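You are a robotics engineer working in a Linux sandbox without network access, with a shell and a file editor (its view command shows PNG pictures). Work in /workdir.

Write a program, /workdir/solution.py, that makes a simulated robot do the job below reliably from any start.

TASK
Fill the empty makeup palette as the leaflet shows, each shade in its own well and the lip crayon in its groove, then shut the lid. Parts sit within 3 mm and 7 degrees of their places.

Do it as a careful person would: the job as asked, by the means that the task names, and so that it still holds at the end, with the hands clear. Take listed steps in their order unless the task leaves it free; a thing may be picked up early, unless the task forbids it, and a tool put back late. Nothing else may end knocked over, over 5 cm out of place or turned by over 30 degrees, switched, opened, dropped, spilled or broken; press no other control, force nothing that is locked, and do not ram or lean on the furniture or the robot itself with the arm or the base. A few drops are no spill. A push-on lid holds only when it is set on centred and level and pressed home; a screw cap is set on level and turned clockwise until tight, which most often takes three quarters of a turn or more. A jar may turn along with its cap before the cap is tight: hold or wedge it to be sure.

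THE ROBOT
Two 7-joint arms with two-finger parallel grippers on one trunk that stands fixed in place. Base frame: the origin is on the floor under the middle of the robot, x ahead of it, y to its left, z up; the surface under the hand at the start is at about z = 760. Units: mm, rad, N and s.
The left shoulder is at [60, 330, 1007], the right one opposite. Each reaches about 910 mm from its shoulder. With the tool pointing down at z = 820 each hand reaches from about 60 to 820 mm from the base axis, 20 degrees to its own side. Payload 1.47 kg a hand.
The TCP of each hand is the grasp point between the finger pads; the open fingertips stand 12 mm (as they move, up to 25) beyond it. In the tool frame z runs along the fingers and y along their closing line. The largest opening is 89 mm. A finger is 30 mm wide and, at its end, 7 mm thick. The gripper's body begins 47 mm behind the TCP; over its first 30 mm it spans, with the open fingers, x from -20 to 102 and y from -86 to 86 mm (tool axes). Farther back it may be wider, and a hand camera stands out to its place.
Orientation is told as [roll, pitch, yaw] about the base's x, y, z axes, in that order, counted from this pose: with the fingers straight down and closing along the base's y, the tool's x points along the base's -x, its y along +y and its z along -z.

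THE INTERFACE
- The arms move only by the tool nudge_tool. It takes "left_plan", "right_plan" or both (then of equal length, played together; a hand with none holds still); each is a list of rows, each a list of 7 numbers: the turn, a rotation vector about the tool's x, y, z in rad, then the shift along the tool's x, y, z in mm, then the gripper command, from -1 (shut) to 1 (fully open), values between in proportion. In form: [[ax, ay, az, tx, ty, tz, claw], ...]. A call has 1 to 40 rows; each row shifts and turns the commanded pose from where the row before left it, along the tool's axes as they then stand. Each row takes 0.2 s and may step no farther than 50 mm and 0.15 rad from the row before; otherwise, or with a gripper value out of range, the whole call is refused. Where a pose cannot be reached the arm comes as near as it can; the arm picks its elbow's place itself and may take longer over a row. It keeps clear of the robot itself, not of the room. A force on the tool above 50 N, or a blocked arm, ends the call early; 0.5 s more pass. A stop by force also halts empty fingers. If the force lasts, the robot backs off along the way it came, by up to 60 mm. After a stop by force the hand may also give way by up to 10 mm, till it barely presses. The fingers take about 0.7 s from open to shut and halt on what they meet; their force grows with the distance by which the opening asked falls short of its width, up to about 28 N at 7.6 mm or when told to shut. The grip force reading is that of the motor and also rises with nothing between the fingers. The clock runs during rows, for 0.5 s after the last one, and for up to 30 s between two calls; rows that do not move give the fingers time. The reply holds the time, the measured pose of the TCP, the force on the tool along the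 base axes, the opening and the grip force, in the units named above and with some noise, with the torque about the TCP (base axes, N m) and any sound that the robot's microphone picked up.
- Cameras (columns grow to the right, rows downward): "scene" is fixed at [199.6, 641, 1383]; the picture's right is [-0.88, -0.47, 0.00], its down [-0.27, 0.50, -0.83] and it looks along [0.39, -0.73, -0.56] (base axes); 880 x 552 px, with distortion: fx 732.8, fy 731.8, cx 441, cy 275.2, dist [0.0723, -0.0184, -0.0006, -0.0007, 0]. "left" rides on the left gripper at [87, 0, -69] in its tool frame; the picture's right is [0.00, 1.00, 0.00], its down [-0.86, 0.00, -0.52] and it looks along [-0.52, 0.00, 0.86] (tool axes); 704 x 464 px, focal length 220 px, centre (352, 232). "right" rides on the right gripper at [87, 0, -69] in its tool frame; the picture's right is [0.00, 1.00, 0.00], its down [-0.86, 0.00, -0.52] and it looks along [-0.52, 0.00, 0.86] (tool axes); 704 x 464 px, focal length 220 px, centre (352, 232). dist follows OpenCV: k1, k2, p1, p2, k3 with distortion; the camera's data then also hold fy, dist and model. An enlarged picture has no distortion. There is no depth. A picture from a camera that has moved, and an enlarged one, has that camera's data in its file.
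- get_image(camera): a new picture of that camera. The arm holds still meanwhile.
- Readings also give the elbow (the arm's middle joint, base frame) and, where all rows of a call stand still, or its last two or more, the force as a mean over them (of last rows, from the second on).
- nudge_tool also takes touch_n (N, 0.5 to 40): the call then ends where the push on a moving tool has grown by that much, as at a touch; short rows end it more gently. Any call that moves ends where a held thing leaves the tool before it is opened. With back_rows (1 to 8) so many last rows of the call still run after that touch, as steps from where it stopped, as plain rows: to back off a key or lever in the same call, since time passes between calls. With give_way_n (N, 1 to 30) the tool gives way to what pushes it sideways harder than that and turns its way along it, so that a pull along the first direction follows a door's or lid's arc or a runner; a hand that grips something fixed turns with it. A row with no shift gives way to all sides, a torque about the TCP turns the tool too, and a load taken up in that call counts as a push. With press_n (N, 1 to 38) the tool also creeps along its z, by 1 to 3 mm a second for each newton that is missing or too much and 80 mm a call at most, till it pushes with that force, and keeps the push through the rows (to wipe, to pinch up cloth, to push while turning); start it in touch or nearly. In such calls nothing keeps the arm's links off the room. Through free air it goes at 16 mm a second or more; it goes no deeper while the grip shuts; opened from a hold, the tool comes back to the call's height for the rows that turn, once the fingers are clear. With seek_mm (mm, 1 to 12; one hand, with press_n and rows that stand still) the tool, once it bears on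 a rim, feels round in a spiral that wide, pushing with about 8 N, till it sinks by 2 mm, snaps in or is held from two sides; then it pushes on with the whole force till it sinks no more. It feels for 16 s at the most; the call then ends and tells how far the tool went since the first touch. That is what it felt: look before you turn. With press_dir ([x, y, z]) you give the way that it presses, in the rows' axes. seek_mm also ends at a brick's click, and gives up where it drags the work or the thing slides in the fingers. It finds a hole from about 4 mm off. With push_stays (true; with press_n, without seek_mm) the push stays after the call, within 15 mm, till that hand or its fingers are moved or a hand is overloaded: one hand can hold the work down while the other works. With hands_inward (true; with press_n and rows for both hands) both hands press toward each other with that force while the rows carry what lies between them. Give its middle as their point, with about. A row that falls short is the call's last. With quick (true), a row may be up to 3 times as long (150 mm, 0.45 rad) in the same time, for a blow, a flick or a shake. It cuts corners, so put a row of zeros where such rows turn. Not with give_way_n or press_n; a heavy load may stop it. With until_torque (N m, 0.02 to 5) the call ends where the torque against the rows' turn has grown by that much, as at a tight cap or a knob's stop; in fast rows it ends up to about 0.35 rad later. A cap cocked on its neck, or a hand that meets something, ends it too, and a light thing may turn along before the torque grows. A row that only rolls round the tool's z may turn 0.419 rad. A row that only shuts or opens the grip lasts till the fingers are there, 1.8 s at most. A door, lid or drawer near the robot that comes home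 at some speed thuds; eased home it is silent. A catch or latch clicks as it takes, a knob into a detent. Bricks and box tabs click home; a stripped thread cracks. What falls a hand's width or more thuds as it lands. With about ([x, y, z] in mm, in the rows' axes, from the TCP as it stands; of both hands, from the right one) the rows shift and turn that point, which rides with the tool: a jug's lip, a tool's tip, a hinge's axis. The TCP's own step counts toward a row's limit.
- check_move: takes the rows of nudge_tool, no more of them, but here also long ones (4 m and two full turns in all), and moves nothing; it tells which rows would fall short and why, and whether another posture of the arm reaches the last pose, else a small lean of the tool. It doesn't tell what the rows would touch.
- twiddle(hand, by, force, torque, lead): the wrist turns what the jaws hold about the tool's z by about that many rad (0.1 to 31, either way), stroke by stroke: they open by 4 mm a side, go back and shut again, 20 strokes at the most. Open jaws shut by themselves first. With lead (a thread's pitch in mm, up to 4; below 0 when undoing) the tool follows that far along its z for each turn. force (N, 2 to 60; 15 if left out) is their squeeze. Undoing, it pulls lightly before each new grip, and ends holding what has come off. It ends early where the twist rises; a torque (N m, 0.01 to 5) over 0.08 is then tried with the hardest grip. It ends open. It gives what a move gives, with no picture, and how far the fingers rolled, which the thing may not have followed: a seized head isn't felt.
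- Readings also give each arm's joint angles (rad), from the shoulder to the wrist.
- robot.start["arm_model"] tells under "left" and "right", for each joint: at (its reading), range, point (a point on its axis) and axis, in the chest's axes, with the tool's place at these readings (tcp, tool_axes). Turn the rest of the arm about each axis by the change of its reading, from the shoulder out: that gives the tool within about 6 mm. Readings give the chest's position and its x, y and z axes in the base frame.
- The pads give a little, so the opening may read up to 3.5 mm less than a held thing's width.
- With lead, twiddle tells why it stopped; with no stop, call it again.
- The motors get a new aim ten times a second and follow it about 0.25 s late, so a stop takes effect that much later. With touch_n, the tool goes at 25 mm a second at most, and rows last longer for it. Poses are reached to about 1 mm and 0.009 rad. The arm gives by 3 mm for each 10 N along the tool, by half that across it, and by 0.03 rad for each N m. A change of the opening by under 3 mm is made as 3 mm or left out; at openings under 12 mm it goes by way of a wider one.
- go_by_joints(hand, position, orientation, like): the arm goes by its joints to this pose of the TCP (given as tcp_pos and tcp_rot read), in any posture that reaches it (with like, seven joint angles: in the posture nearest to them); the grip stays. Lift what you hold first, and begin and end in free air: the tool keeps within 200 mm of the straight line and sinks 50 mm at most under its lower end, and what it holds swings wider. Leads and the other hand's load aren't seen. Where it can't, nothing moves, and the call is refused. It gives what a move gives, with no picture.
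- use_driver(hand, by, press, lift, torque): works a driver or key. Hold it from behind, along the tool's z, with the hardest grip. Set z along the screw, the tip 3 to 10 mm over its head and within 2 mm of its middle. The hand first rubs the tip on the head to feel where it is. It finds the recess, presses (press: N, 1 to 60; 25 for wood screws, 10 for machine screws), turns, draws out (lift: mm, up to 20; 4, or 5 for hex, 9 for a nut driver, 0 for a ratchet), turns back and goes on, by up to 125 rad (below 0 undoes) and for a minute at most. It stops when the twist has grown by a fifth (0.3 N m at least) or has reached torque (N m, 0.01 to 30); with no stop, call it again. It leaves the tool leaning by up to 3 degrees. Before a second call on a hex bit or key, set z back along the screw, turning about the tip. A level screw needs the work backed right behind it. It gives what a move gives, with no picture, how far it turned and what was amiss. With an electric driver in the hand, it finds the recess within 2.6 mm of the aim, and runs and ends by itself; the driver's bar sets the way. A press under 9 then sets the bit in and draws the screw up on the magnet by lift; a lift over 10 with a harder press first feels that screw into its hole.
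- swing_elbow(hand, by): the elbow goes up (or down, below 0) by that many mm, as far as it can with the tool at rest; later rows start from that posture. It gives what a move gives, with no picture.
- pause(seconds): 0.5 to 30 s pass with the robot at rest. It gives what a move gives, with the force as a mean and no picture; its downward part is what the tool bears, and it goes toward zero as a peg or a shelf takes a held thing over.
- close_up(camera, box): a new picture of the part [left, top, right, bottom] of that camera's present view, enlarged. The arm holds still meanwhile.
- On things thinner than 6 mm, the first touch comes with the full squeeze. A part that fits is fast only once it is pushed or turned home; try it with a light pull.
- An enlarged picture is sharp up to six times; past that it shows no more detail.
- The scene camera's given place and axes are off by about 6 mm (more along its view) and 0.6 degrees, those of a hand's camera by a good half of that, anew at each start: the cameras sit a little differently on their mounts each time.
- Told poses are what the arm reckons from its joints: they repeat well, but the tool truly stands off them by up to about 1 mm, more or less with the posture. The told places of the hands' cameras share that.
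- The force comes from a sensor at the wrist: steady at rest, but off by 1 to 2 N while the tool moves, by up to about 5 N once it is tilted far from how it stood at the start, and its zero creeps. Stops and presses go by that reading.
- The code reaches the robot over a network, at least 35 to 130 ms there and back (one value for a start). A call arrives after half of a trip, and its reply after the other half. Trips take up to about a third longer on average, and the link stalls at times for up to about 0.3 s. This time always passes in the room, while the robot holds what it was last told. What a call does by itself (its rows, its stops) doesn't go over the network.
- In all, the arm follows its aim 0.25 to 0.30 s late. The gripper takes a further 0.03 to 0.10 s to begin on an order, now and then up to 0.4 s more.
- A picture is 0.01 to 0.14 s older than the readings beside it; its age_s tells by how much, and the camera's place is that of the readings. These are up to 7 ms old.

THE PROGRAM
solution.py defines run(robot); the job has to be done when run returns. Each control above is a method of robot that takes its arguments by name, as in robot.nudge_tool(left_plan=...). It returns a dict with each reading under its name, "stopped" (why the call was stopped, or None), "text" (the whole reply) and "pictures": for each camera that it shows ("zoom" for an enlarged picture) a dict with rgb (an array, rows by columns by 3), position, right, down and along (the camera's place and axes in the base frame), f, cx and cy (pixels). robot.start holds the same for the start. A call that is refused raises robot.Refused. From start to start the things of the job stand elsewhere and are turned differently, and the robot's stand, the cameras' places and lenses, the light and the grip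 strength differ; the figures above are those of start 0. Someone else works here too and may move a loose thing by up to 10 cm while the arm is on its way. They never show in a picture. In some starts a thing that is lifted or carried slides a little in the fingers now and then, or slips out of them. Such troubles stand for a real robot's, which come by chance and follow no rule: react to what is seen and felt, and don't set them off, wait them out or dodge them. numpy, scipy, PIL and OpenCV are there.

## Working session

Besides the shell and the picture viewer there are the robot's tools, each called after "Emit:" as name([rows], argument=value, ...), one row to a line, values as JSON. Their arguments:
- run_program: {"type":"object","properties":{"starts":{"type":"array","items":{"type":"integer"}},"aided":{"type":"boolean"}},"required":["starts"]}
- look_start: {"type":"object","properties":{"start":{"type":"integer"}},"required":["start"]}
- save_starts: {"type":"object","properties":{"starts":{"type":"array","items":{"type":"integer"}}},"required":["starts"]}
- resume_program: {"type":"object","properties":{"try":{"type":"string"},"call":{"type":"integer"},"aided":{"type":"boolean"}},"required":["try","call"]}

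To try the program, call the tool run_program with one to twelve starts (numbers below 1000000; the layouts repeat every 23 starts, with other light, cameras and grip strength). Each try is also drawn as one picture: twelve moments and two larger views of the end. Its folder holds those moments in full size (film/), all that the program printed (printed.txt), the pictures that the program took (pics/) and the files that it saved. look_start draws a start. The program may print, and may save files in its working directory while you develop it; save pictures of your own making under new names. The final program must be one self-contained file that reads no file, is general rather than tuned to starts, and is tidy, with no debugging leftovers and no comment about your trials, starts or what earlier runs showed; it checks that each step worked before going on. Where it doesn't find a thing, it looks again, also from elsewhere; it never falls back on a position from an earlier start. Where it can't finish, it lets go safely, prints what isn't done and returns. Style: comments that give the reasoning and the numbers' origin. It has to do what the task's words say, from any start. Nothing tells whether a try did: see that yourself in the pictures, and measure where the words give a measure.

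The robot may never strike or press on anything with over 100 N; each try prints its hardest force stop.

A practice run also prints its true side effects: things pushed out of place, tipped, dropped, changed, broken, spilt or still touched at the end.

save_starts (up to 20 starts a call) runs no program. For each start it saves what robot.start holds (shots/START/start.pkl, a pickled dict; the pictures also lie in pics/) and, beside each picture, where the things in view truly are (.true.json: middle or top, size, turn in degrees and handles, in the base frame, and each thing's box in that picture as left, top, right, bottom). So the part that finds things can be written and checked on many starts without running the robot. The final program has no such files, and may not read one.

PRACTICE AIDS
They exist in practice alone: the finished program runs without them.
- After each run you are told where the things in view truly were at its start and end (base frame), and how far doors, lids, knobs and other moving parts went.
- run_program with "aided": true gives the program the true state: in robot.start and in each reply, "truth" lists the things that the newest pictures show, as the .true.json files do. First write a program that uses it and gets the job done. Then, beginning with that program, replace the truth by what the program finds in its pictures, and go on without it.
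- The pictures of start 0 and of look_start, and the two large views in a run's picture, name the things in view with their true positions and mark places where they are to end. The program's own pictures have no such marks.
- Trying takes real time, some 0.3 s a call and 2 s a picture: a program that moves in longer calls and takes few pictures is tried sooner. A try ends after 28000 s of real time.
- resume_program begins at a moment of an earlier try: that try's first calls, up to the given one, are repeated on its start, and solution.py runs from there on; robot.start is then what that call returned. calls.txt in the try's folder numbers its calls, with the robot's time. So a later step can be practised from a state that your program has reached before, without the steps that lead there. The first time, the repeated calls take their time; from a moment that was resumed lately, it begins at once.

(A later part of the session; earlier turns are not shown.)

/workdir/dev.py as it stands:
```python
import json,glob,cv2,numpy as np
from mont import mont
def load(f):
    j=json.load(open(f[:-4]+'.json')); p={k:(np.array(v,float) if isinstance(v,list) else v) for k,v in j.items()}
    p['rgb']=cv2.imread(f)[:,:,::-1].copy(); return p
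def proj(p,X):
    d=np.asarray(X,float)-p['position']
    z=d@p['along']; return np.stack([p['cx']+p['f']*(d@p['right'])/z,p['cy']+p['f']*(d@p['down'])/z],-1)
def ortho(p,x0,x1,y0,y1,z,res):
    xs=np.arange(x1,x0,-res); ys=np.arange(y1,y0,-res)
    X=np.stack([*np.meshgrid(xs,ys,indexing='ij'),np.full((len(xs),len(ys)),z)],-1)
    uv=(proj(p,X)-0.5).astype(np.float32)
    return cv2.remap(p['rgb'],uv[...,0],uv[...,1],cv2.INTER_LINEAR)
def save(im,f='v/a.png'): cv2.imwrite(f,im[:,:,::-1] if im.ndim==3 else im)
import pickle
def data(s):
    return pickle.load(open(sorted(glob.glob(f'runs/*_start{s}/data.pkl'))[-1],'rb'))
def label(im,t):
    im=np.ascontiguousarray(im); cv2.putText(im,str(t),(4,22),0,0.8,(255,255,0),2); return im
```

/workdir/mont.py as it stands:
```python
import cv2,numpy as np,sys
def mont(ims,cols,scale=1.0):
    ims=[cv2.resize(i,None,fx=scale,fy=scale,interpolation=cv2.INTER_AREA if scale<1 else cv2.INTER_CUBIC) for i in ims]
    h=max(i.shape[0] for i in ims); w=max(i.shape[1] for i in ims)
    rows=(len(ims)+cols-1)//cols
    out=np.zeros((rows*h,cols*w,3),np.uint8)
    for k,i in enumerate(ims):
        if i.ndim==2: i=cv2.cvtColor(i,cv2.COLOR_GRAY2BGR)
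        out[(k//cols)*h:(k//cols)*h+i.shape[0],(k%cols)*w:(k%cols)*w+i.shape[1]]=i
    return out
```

View /workdir/v/a.png

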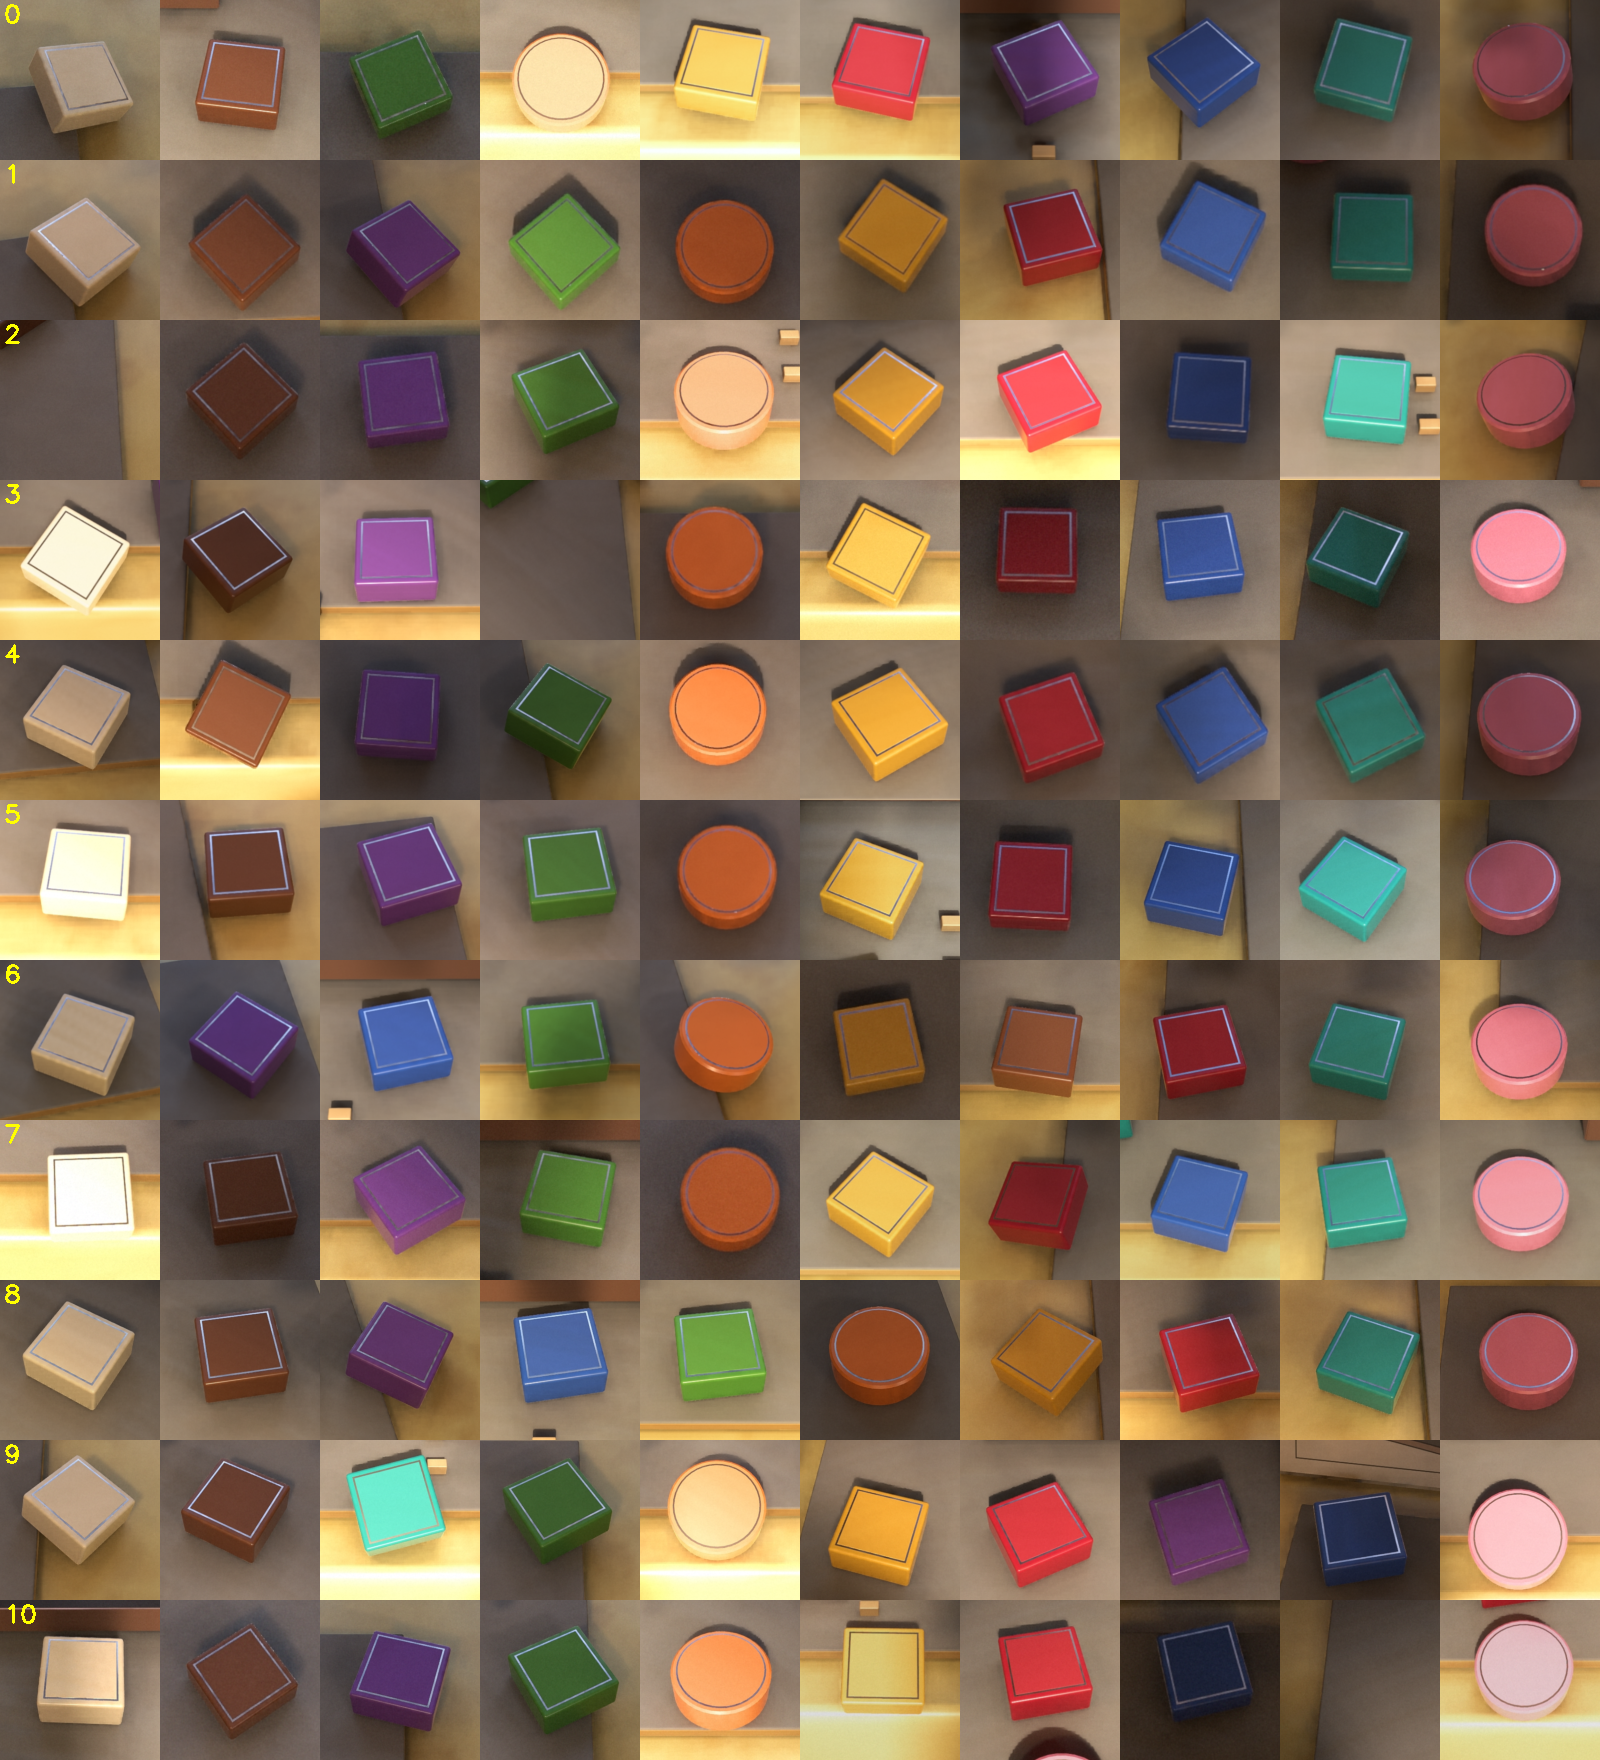

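```bash
cd /workdir; mkdir -p src; cat > src/a_head.py <<'E'
"""Fill the makeup palette as its leaflet shows, then shut the lid.

The hand cameras do all the seeing. Each thing is found by fitting its known outline to a picture;
the palette doubles as the target that calibrates the cameras' mounts. A part is measured again in
the fingers, in the same picture as its well, so that the errors of arm and camera cancel where the
fit is tight. Every move is first checked against a box model of the hand and the room.

Units are mm, rad and N. A pose is a 4 x 4 matrix, in the base frame unless said otherwise.
"""
import itertools

import cv2
import numpy as np
from scipy.optimize import least_squares, linear_sum_assignment
from scipy.spatial.transform import Rotation

# ---------------------------------------------------------------------------------------------
# The things, as measured in enlarged pictures
# ---------------------------------------------------------------------------------------------

TABLE = 760.0               # given with the task
BOARD = TABLE + 6           # the palette and most parts lie on a 6 mm board
DECK = BOARD + 14           # the palette's dark top

# The palette's frame: origin in the middle of the deck, x toward the hinge, z up.
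CASE_HALF = (64.0, 116.0)
WELL_DEPTH = 6.0
PLAY = 0.6                  # between a part and each wall of its well
HINGE_X = 66.0
LID_LENGTH = 130.0          # from the hinge to the front edge
LID_THICKNESS = 12.0
TAB_LENGTH = 12.0           # the tab stands out from the middle of the front edge
TAB_HALF = 18.0
LID_OPEN = np.radians(120)  # against its stop

# Half sizes of the parts. A part's frame has its origin in the middle and z up; the crayon lies along y.
HALF = {"square": (15.0, 15.0, 7.0), "round": (18.0, 18.0, 7.0), "crayon": (7.0, 47.5, 7.0)}
FILLET = 1.0                # radius of the parts' rounded edges
LINE = {"square": 12.6, "round": 15.6}      # from a pan's middle to the silver line on its top

# Kind and middle of each well, grouped in the leaflet's steps: hinge row, front row, blushes, crayon.
COLUMNS = (88.0, 46.0, 4.0, -38.0)
WELLS = ([("square", 35.0, y) for y in COLUMNS] + [("square", -11.0, y) for y in COLUMNS]
         + [("round", 35.0, -85.0), ("round", -11.0, -85.0), ("crayon", -46.0, 25.0)])
STEPS = ((0, 1, 2, 3), (4, 5, 6, 7), (8, 9), (10,))


# ---------------------------------------------------------------------------------------------
# Poses
# ---------------------------------------------------------------------------------------------

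EX, EY, EZ = np.eye(3)


def frame(position=(0, 0, 0), axes=np.eye(3)):
    pose = np.eye(4)
    pose[:3, :3], pose[:3, 3] = axes, position
    return pose


def turn(vector):
    """The rotation matrix of a rotation vector."""
    return cv2.Rodrigues(np.asarray(vector, float))[0]


def turn_vector(axes):
    return Rotation.from_matrix(axes).as_rotvec()


def level(x, y, z, yaw=0.0):
    return frame((x, y, z), turn(yaw * EZ))


def inverse(pose):
    return frame(-pose[:3, 3] @ pose[:3, :3], pose[:3, :3].T)


def apply(pose, points):
    return np.asarray(points, float) @ pose[:3, :3].T + pose[:3, 3]


def shifted(pose, by):
    return frame(pose[:3, 3] + by, pose[:3, :3])


def unit(vectors):
    return vectors / np.maximum(np.linalg.norm(vectors, axis=-1, keepdims=True), 1e-9)


def wrap(angle, period=2 * np.pi):
    return (angle + period / 2) % period - period / 2


def yaw_of(pose):
    return np.arctan2(pose[1, 0], pose[0, 0])


def tilt_of(pose):
    return np.arccos(np.clip(pose[2, 2], -1, 1))


def gap(a, b):
    """The level distance between two poses."""
    return np.linalg.norm(a[:2, 3] - b[:2, 3])


def seat_of(case, well):
    """The pose of a part that sits in this well."""
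    kind, x, y = WELLS[well]
    return case @ frame((x, y, HALF[kind][2] - WELL_DEPTH))
E
cat > src/b_fit.py <<'E'


# ---------------------------------------------------------------------------------------------
# Pictures, and fitting outlines to them
# ---------------------------------------------------------------------------------------------

class View:
    """A hand camera's picture. `mount` is the camera's true pose in the frame of its told one."""

    def __init__(self, picture, mount):
        axes = np.column_stack([picture[name] for name in ("right", "down", "along")])
        self.told = frame(picture["position"], Rotation.from_matrix(axes).as_matrix())
        self.pose = self.told @ mount
        self.f = picture["f"]
        self.centre = np.array([picture["cx"], picture["cy"]]) - 0.5
        self.rgb = np.asarray(picture["rgb"], np.float32)
        # In logarithms an edge is about as strong in the shade as in the sun; the 25 grey levels
        # keep the grain of dark places down.
        self.log = cv2.GaussianBlur(np.log(self.rgb + 25), (0, 0), 0.7)

    @property
    def eye(self):
        return self.pose[:3, 3]

    def project(self, points):
        local = (points - self.eye) @ self.pose[:3, :3]
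        return local[..., :2] / np.maximum(local[..., 2:], 1.0) * self.f + self.centre

    def scale(self, points):
        """Pixels per mm at these points."""
        return self.f / np.maximum((points - self.eye) @ self.pose[:3, 2], 1.0)

    def on_plane(self, pixels, plane):
        """Where these pixels' rays meet the xy plane of a pose, in that pose's x and y."""
        camera = inverse(plane) @ self.pose
        rays = np.c_[(pixels - self.centre) / self.f, np.ones(len(pixels))] @ camera[:3, :3].T
        return camera[:2, 3] - rays[:, :2] * camera[2, 3] / rays[:, 2:]

    def flattened(self, plane, half, step):
        """The picture as it lies on the xy plane of a pose: rows go with x, columns with y."""
        x, y = (np.arange(-h, h + step / 2, step) for h in half)
        points = apply(plane, np.stack([*np.meshgrid(x, y, indexing="ij"), np.zeros((len(x), len(y)))], -1))
        blur = 0.4 * step * self.scale(plane[:3, 3])
        image = cv2.GaussianBlur(self.log, (0, 0), min(blur, 4.0)) if blur > 0.7 else self.log
        return sample(image, self.project(points)), points


def sample(image, pixels):
    """The image at a 2-D array of pixel places; NaN outside it."""
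    return cv2.remap(image, pixels.astype(np.float32), None, cv2.INTER_LINEAR,
                     borderMode=cv2.BORDER_CONSTANT, borderValue=(np.nan,) * 3)


# What an outline's point looks like: a step of any colour, a step from dark to light, or a thin line.
STEP, RISE, THIN_LINE = range(3)
FAINTEST = np.array([0.05, 0.07, 0.035])    # of each, in log colour: about three times the grain


def strength(look, before, at, after):
    """How much three colours in a row look like a STEP, RISE or THIN_LINE."""
    step = np.linalg.norm(after - before, axis=-1)
    if look == STEP:
        return step
    if look == RISE:
        return (after - before).mean(-1)
    return np.linalg.norm(at - (before + after) / 2, axis=-1) - step / 2


def ring(kind, half, count, share=0.8):
    """Points round a circle or a rectangle (sparing its corners) at z = 0, with their outward normals."""
    if kind == "round":
        angles = np.arange(count) * 2 * np.pi / count
        out = np.c_[np.cos(angles), np.sin(angles), np.zeros(count)]
        return out * half[0], out
    points, out = [], []
    for axis, side in itertools.product((0, 1), (-1, 1)):
        normal, along = np.eye(3)[axis] * side, np.eye(3)[1 - axis]
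        for t in np.linspace(-share, share, max(4, round(count / 2 * half[1 - axis] / (half[0] + half[1])))):
            points.append(normal * half[axis] + along * t * half[1 - axis])
            out.append(normal)
    return np.array(points), np.array(out)


def silhouette(points, tangents, face_a, face_b, eye):
    """Of points on a rounded edge between two faces, those that bound the body as seen from `eye`."""
    sight = eye - points
    across = unit(np.cross(tangents, sight))
    across *= np.sign((across * (face_a + face_b)).sum(1))[:, None]
    seen = ((sight * face_a).sum(1) > 0) != ((sight * face_b).sum(1) > 0)
    return (points + FILLET * across)[seen], tangents[seen], across[seen], STEP


# An outline is a function of the eye's place in the thing's frame. It gives groups of
# (points, tangents, directions across the edge, look).

def pan_outline(kind):
    half = np.array(HALF[kind]) - FILLET
    line, line_out = ring(kind, (LINE[kind],) * 2, 64, 0.85)
    rim, out = ring(kind, half, 48)
    along, up = np.cross(EZ, out), np.tile(EZ, (len(rim), 1))

    def outline(eye):
        return [(line + HALF[kind][2] * EZ, np.cross(EZ, line_out), line_out, THIN_LINE),
                silhouette(rim + half[2] * EZ, along, out, up, eye),
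                silhouette(rim - half[2] * EZ, along, out, -up, eye)]
    return outline


def crayon_outline(eye):
    radius, half_length, _ = HALF["crayon"]
    toward = unit(eye * (1, 0, 1))
    sideways = np.cross(EY, toward)
    grazing = radius / np.linalg.norm(eye * (1, 0, 1))
    spine = np.outer(np.linspace(-0.92, 0.92, 24) * half_length, EY)
    groups = []
    for side in (-1, 1):
        out = np.tile(grazing * toward + side * np.sqrt(1 - grazing ** 2) * sideways, (len(spine), 1))
        groups.append((spine + radius * out, np.tile(EY, (len(spine), 1)), out, STEP))
        angles = np.arange(40) * np.pi / 20
        angles = angles[np.abs(np.sin(angles)) < 0.8]
        out = np.outer(np.cos(angles), toward) + np.outer(np.sin(angles), sideways)
        rim = out * (radius - FILLET) + side * (half_length - FILLET) * EY
        groups.append(silhouette(rim, np.cross(EY, out), out, np.tile(side * EY, (len(rim), 1)), eye))
    return groups


def case_outline(filled=()):
    """The rims of the empty wells' light floors, and the deck's free edges."""
    rims = [(ring(kind, np.add(HALF[kind], PLAY), 56 if kind == "crayon" else 28, 0.65), (x, y, 0))
            for well, (kind, x, y) in enumerate(WELLS) if well not in filled]
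    points = np.vstack([rim + middle for (rim, _), middle in rims] or [np.empty((0, 3))])
    inward = -np.vstack([out for (_, out), _ in rims] or [np.empty((0, 3))])
    edge, out = ring("square", np.subtract(CASE_HALF, 0.5), 72, 0.95)    # inside the 0.5 mm copper shell
    edge, out = edge[out[:, 0] < 0.5], out[out[:, 0] < 0.5]

    def outline(eye):
        # Where a well's dark wall faces the eye, the light floor begins at the wall's foot.
        walled = ((eye - points) * inward).sum(1) > 0
        return [(points - np.outer(walled, (WELL_DEPTH - 0.5) * EZ), np.cross(EZ, inward), inward, RISE),
                (edge, np.cross(EZ, out), out, RISE)]
    return outline


OUTLINES = {"square": pan_outline("square"), "round": pan_outline("round"), "crayon": crayon_outline}


class Matches:
    """Where the points of an outline show in a picture, searched up to `reach` mm across the edge."""

    def __init__(self, view, outline, pose, reach):
        groups = outline(apply(inverse(pose), view.eye))
        self.points, tangents, across = (np.vstack([group[i] for group in groups]) for i in range(3))
        self.look = np.concatenate([np.full(len(group[0]), group[3]) for group in groups])
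        self.view = view
        world = apply(pose, self.points)
        pixels, self.scale = view.project(world), view.scale(world)
        along = unit(view.project(apply(pose, self.points + tangents)) - pixels)
        self.normals = along[:, ::-1] * (1, -1)
        outward = view.project(apply(pose, self.points + across)) - pixels
        self.normals *= np.where((outward * self.normals).sum(1) < 0, -1, 1)[:, None]

        shares = np.linspace(-1, 1, 41)
        offsets = np.outer(np.maximum(reach * self.scale, 2.0), shares)
        # Neighbours are compared just outside the 0.8 mm line, or across an edge's blur.
        span = np.where(self.look == THIN_LINE, np.maximum(0.8 * self.scale, 2.0), 1.3)[:, None]

        def colours(at):
            places = pixels[:, None] + at[..., None] * self.normals[:, None]
            return np.mean([sample(view.log, places + t * along[:, None]) for t in (-1.5, 0, 1.5)], axis=0)

        profile = colours(offsets - span), colours(offsets), colours(offsets + span)
        response = np.choose(self.look[:, None], [strength(look, *profile) for look in range(3)])
        self.in_view = ~np.isnan(response).any(1)
        response = np.nan_to_num(response)
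        peak = np.zeros_like(response, bool)
        peak[:, 1:-1] = (response[:, 1:-1] >= response[:, :-2]) & (response[:, 1:-1] > response[:, 2:])
        peak &= response > FAINTEST[self.look][:, None]
        # A near peak wins over a far one unless that is much stronger.
        best = (peak * np.sqrt(np.abs(response)) * (1 - 0.5 * shares ** 2)).argmax(1)
        self.found = peak.any(1) & self.in_view
        self.pixels = pixels + offsets[np.arange(len(best)), best][:, None] * self.normals

    def errors(self, pose):
        """How far each point lies from its match, in mm."""
        off = self.view.project(apply(pose, self.points)) - self.pixels
        return (off * self.normals).sum(1) / self.scale

    def share(self, pose, look, within=0.35):
        """The share of the points of that look which lie on their matches."""
        hits = self.found & (np.abs(self.errors(pose)) < np.maximum(within, 0.8 / self.scale))
        return hits[self.look == look].mean()


def moved(pose, change):
    """The pose after a shift and a turn, both in its own axes."""
    return pose @ frame(change[:3], turn(change[3:]))


def solve(errors, pose, prior, spread, noise):
    """Robust Gauss-Newton on a pose. `spread` is how far each of its six numbers may be from `prior`."""
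    probes = np.diag([1e-2] * 3 + [1e-4] * 3)
    for _ in range(4):
        error = errors(pose)
        slope = np.column_stack([(errors(moved(pose, probe)) - error) / probe.sum() for probe in probes])
        # Neighbouring points share their errors, so each counts as no better than 0.5 mm.
        weight = 1 / (1 + (error / noise) ** 2) / max(noise, 0.5) ** 2
        off = inverse(prior) @ pose
        off = np.r_[off[:3, 3], cv2.Rodrigues(off[:3, :3].copy())[0].ravel()]
        firmness = 1 / np.square(spread)
        pose = moved(pose, -np.linalg.solve(slope.T * weight @ slope + np.diag(firmness),
                                            slope.T @ (weight * error) + firmness * off))
    return pose


def fit(view, outline, pose, spread, reaches, prior=None):
    """Fit an outline to a picture with ever narrower searches. Gives the pose and the last matches."""
    prior = pose if prior is None else prior
    for reach in reaches:
        matches = Matches(view, outline, pose, reach)
        pose = solve(lambda p: matches.errors(p)[matches.found], pose, prior, spread, reach / 4)
    return pose, matches
E
cat > src/c_find.py <<'E'


# ---------------------------------------------------------------------------------------------
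# Finding the palette
# ---------------------------------------------------------------------------------------------

LYING = (20, 20, 0.02, 1e-4, 1e-4, 0.3)     # spread of a pose that can only slide and turn on the board


def best_match(image, draw, angles):
    """Correlate an image with draw(angle) = (template, mask). Gives (score, row, column, angle)."""
    best = (-1.0, 0, 0, 0.0)
    for angle in angles:
        template, mask = draw(angle)
        template = (template - template[mask].mean()) * mask
        mask = mask.astype(np.float32)
        total, power, product = (cv2.filter2D(a, -1, b, borderType=cv2.BORDER_CONSTANT)
                                 for a, b in ((image, mask), (image ** 2, mask), (image, template)))
        # The floor under the variance keeps blank places from scoring.
        variance = np.maximum(power - total ** 2 / mask.sum(), 0) + 0.03 ** 2 * mask.sum()
        score = product / np.sqrt(variance * (template ** 2).sum())
        row, column = np.unravel_index(score.argmax(), score.shape)
        best = max(best, (float(score[row, column]), row, column, angle))
    return best


def turned_grid(radius, step, angle):
    """A square grid of places, as x and y in a frame that is turned by this angle."""
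    axis = np.arange(-round(radius / step), round(radius / step) + 1) * step
    x, y = np.meshgrid(axis, axis, indexing="ij")
    return x * np.cos(angle) + y * np.sin(angle), y * np.cos(angle) - x * np.sin(angle)


def inside_well(well, x, y, margin):
    kind, at_x, at_y = WELLS[well]
    if kind == "round":
        return np.hypot(x - at_x, y - at_y) < HALF[kind][0] + margin
    return (np.abs(x - at_x) < HALF[kind][0] + margin) & (np.abs(y - at_y) < HALF[kind][1] + margin)


def search_case(view, filled=(), angles=np.radians(np.arange(0, 360, 4))):
    """The palette's rough pose: the place that best looks like a dark deck with light wells."""
    step = 3.0
    flat, points = view.flattened(frame((620, 0, DECK - 2)), (330, 420), step)
    grey = flat.mean(-1)
    grey = np.where(np.isnan(grey), np.nanmedian(grey), grey)
    grey = np.clip(grey - cv2.GaussianBlur(grey, (0, 0), 25 / step), -0.4, 0.4)

    def draw(angle):
        x, y = turned_grid(140, step, angle)
        mask = (np.abs(x + 4) < CASE_HALF[0] + 4) & (np.abs(y) < CASE_HALF[1] + 8)
        light = (x < -CASE_HALF[0]) | (np.abs(y) > CASE_HALF[1])
        for well in range(len(WELLS)):
            light |= inside_well(well, x, y, 0)
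            if well in filled:
                mask &= ~inside_well(well, x, y, 3)
        return light.astype(np.float32), mask

    _, row, column, angle = best_match(grey, draw, angles)
    return level(*points[row, column, :2], DECK, angle)


def fit_case(view, rough, filled=(), spread=LYING, reaches=(4, 3, 2, 1.2, 0.8)):
    """The palette's pose from a rough one, or None where too little of its outline is there."""
    pose, matches = fit(view, case_outline(filled), rough, spread, reaches)
    hits = matches.found & (np.abs(matches.errors(pose)) < np.maximum(0.5, 1 / matches.scale))
    lengthwise = np.abs(unit(view.project(apply(pose, matches.points + EX)) - matches.pixels)
                        * matches.normals).sum(1) > 0.7
    enough = min((hits & lengthwise).sum(), (hits & ~lengthwise).sum()) >= 8
    return pose if enough and hits.sum() > 0.45 * matches.in_view.sum() else None


def calibrate(views, case, filled=()):
    """The palette's pose and each camera's mount, from pictures with the hands turned differently.

    `views` maps each hand to its pictures. The deck is known to be level and at DECK.
    """
    hands = list(views)
    outline = case_outline(filled)
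    free = (20, 20, 10, 0.03, 0.03, 0.1)
    poses = [(hand, view, fit_case(view, case, filled, free)) for hand in hands for view in views[hand]]
    matches = [(hand, Matches(view, outline, pose, 0.8)) for hand, view, pose in poses if pose is not None]
    if any(sum(h == hand for h, _ in matches) < 2 for hand in hands):
        return None
    spread = np.tile([3.5] * 3 + [0.006] * 3, len(hands))   # the mounts' stated scatter

    def unpack(numbers):
        mounts = {hand: moved(np.eye(4), numbers[3 + 6 * i:9 + 6 * i]) for i, hand in enumerate(hands)}
        return case @ level(numbers[0], numbers[1], 0, numbers[2]), mounts

    def errors(numbers):
        pose, mounts = unpack(numbers)
        for hand, m in matches:
            m.view.pose = m.view.told @ mounts[hand]
        return np.concatenate([m.errors(pose)[m.found] for _, m in matches] + [numbers[3:] / spread])

    start = np.zeros(3 + 6 * len(hands))
    start = least_squares(errors, start, loss="soft_l1", x_scale="jac").x
    best = least_squares(errors, start, loss="cauchy", f_scale=0.5, x_scale="jac").x
    return unpack(best) if np.median(np.abs(errors(best))) < 0.6 else None


# ---------------------------------------------------------------------------------------------
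# Finding the parts
# ---------------------------------------------------------------------------------------------

class Part:
    """A pan or the crayon where it was last seen."""

    def __init__(self, kind, pose, colour, quality):
        self.kind, self.pose, self.colour, self.quality = kind, pose, colour, quality


ANYHOW = (20, 20, 8, 0.3, 0.3, 2.0)     # spread of a loose part's pose: it may lean on the board's edge


def trace_line(view, top):
    """Pixels of the first thin line met on rays from the middle of `top`, with their angles and radii."""
    angles = np.arange(72) * np.pi / 36
    radii = np.arange(3.0, 26.0, 0.2)
    out = np.c_[np.cos(angles), np.sin(angles), np.zeros(len(angles))]
    pixels = view.project(apply(top, out[:, None] * radii[:, None]))
    colours = sample(view.log, pixels)
    span = int(np.ceil(max(1.0, 2.2 / view.scale(top[:3, 3])) / 0.2))
    response = np.nan_to_num(strength(THIN_LINE, colours[:, :-2 * span], colours[:, span:-span], colours[:, 2 * span:]))
    response = cv2.GaussianBlur(response, (5, 1), 0)
    floor = np.maximum(FAINTEST[THIN_LINE], 0.25 * response.max(1, keepdims=True))
    peak = (response > floor) & (response >= cv2.dilate(response, np.ones((1, 7), np.uint8)))
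    rays = np.flatnonzero(peak.any(1))
    first = peak.argmax(1)[rays] + span
    return pixels[rays, first], angles[rays], radii[first]


def fit_pan(view, rough, kinds=("square", "round"), spread=ANYHOW):
    """The pan whose top covers the middle of the top of `rough`, as a Part, or None."""
    to_top = frame(HALF["square"][2] * EZ)
    pixels, _, _ = trace_line(view, rough @ to_top)
    if len(pixels) < 30:
        return None
    # Tracing again from the line's own middle spreads the points evenly round it.
    middle = np.percentile(view.on_plane(pixels, rough @ to_top), (12, 88), axis=0).mean(0)
    centred = rough @ frame((*middle, 0))
    pixels, angles, radii = trace_line(view, centred @ to_top)
    if len(pixels) < 30:
        return None
    bulge = np.clip(radii - np.median(radii), -3, 3) @ np.exp(4j * angles)
    best = None
    for kind in kinds:
        def errors(pose):
            at = view.on_plane(pixels, pose @ to_top)
            return (np.abs(at).max(1) if kind == "square" else np.linalg.norm(at, axis=1)) - LINE[kind]

        # A square's corners are where the traced line bulges.
        yaw = wrap(np.angle(bulge) / 4 + np.pi / 4, np.pi / 2) if kind == "square" and spread[5] > 0.5 else 0
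        prior = rough @ level(0, 0, 0, yaw)
        pose = centred @ level(0, 0, 0, yaw)
        for noise in (1.5, 0.5):
            pose = solve(errors, pose, prior, spread, noise)
        if (np.abs(errors(pose)) < 0.7).sum() < 30:
            continue
        pose, matches = fit(view, OUTLINES[kind], pose, spread, (1.2, 0.8, 0.6), prior)
        line, edge = matches.share(pose, THIN_LINE), matches.share(pose, STEP)
        if line > 0.55 and edge > 0.2 and (best is None or 2 * line + edge > best.quality):
            patch = np.stack(np.meshgrid(*[np.linspace(-9, 9, 10)] * 2, [0]), -1)[:, :, 0]
            colour = np.nanmedian(sample(view.rgb, view.project(apply(pose @ to_top, patch))), axis=(0, 1))
            best = Part(kind, pose, colour, 2 * line + edge)
    return best


def search_pans(view, middle, half):
    """All pans whose middles lie in a rectangle of the table."""
    step = 0.5
    flat, points = view.flattened(frame((*middle, BOARD + 13)), np.add(half, 24), step)
    outside = np.isnan(flat).any(-1)
    smooth = cv2.GaussianBlur(np.nan_to_num(flat), (0, 0), 1.0)
    slope = np.sqrt(sum((cv2.Sobel(smooth, -1, *order) ** 2).sum(-1) for order in ((1, 0), (0, 1))))
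    edges = (slope > 4 * np.median(slope[~outside])) if not outside.all() else outside
    count, labels, stats, _ = cv2.connectedComponentsWithStats(edges.astype(np.uint8))
    edges = (stats[:, cv2.CC_STAT_AREA] > 25)[labels] & edges | outside
    # A pan's top is a plain patch with room for a circle of 8 to 19 mm radius.
    room = cv2.distanceTransform((~edges).astype(np.uint8), cv2.DIST_L2, 5) * step
    peaks = (room >= cv2.dilate(room, np.ones((25, 25), np.uint8))) & (room > 7) & (room < 19)
    pans, tried = [], []
    for place in points[peaks][np.argsort(-room[peaks])]:
        if (np.abs(place[:2] - middle) > half).any() or any(np.linalg.norm(place - p) < 8 for p in tried):
            continue
        tried.append(place)
        pan = fit_pan(view, frame(place - HALF["square"][2] * EZ))
        if pan and all(gap(pan.pose, other.pose) > 15 for other in pans):
            pans.append(pan)
    return pans


def redness(log):
    return log[..., 0] - np.maximum(log[..., 1], log[..., 2])


def fit_crayon(view, rough, spread=(10, 20, 4, 0.04, 1e-3, 0.3), reaches=(4, 3, 2, 1.2, 0.8)):
    pose, matches = fit(view, crayon_outline, rough, spread, reaches)
    hits = matches.found & (np.abs(matches.errors(pose)) < np.maximum(0.5, 1 / matches.scale))
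    at_end = np.abs(matches.points[:, 1]) > HALF["crayon"][1] - 2
    spine = np.outer(np.linspace(-40, 40, 17), EY)[None]
    red = np.nan_to_num(redness(sample(view.log, view.project(apply(pose, spine))))) > 0.4
    if hits[~at_end].mean() < 0.5 or hits[at_end].sum() < 6 or red.mean() < 0.55:
        return None
    return Part("crayon", pose, None, hits.mean())


def search_crayon(view, middle, half):
    """The crayon, if its middle lies in a rectangle of the table: a red bar with no red round it."""
    step = 1.5
    flat, points = view.flattened(frame((*middle, BOARD + 7)), np.add(half, 60), step)
    red = np.clip(np.nan_to_num(redness(flat)), 0.3, 0.8).astype(np.float32)
    radius, half_length, _ = HALF["crayon"]

    def draw(angle):
        x, y = turned_grid(60, step, angle)
        bar = (np.abs(x) < radius) & (np.abs(y) < half_length)
        return bar.astype(np.float32), (np.abs(x) < radius + 9) & (np.abs(y) < half_length + 9)

    score, row, column, angle = best_match(red - 0.3, draw, np.radians(np.arange(0, 180, 3)))
    return fit_crayon(view, level(*points[row, column], angle)) if score > 0.6 else None
E
cat > build.sh <<'E'
#!/bin/sh
cat src/[a-z]_*.py > core.py
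E
chmod +x build.sh; ./build.sh; cat > t_case.py <<'E'
from core import *
from dev import data
import time,pickle,sys
np.set_printoptions(suppress=True,precision=2,linewidth=170)
M={}
for s in range(13):
    D=data(s); c=D['case']; T=level(*c['centre'][:2],DECK,np.radians(c['yaw']+90))
    out=[]
    for h in ('left','right'):
        t=time.time(); v=View(D['start'][h],np.eye(4)); r=search_case(v); f=fit_case(v,r,spread=(20,20,6,.01,.01,.3))
        out.append(f'{gap(r,T):.0f}/{np.degrees(wrap(yaw_of(r)-yaw_of(T))):.0f}'+('-' if f is None else f'>{gap(f,T):.1f}'))
    V={h:[View(m['pic'],np.eye(4)) for m in D['meta'] if m['tag']=='case' and m['hand']==h] for h in ('left','right')}
    res=calibrate(V,shifted(T,[2,-2,0]))
    if res is None: print(s,out,'CAL FAIL'); continue
    case,mounts=res; M[s]=(case,mounts)
    print(s,out,case[:2,3]-T[:2,3],round(np.degrees(wrap(yaw_of(case)-yaw_of(T))),2),*[np.r_[m[:3,3],np.degrees(turn_vector(m[:3,:3]))] for m in mounts.values()])
pickle.dump(M,open('cal.pkl','wb'))
E
time python3 t_case.py
```

```text
0 ['8/0>2.6', '5/0>1.0'] [-0.14 -0.59] 0.11 [-1.6  -2.37 -0.98  0.4   0.42 -0.01] [ 0.47  1.43 -3.75 -0.05 -0.26 -0.13]
1 ['6/1-', '5/1>2.3'] [ 0.36 -1.03] 1.34 [-3.46 -2.69 -2.21 -0.22  1.62 -0.47] [ 0.03  9.9  -0.7   1.41  0.46 -1.02]
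2 ['3/0>5.1', '2/0>0.8'] [ 0.6  -0.39] 0.74 [ 3.86 -1.54 -3.31 -0.11  0.1  -0.68] [-5.76 -3.4   0.65 -0.75  1.14 -0.42]
3 ['5/0>7.9', '4/0>4.5'] [0.33 0.59] -0.08 [-0.69 -0.75 -7.07  0.49 -0.01  0.13] [ 0.65 -0.26 -4.07 -0.07 -0.52  0.04]
4 ['80/-90-', '4/-2>4.6'] [0.25 0.03] -0.93 [0.79 3.17 6.55 0.48 0.35 0.64] [-0.25  0.65 -3.71  0.45 -0.18  0.51]
5 ['10/0>3.4', '3/0>3.2'] CAL FAIL
6 ['10/0>1.8', '8/0>1.5'] [ 0.18 -0.37] 0.32 [ 1.28  3.36 -5.18  0.08 -0.34 -0.61] [-0.24  0.76 -3.91 -0.13  0.23 -0.07]
7 ['3/0>3.1', '3/0>2.8'] [-0.17  0.1 ] 0.12 [ 3.51 -0.05 -5.98  0.09 -0.53 -0.35] [-11.16  -7.27   1.46  -1.07   2.51   0.39]
8 ['5/0>2.8', '1/0>2.5'] [ 0.18 -0.84] -0.36 [ 0.2  -0.02 -1.22 -0.28  0.21  0.41] [ 0.96 -0.14  1.46  0.2  -0.47  0.11]
9 ['8/0>5.1', '4/0>4.2'] [ 1.64 -1.21] 0.18 [-5.07  6.78 -1.07  0.57  0.68 -0.12] [ 0.13 -2.14 -0.53  0.   -0.4  -0.4 ]
10 ['3/0>3.1', '3/0>1.1'] [ 1.09 -0.59] -1.74 [ 0.73  0.47 -0.56  0.39 -0.41  1.56] [ 4.52  2.25  1.67  0.43 -1.05  1.53]
11 ['5/0>0.1', '2/0>3.0'] [ 0.59 -0.76] -0.44 [ 6.37 -3.65 -1.69 -0.93 -1.3  -0.22] [-1.37 -3.08 -0.48 -0.04  0.13  0.86]
12 ['4/0>2.5', '6/0>3.9'] [ 1.63 -1.85] 3.1 [-6.14 -2.43  1.27 -0.46  1.56 -2.38] [-4.66  5.28 -1.52  0.07  1.67 -2.6 ]
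real	0m23.857s
user	0m25.794s
sys	0m0.148s
```

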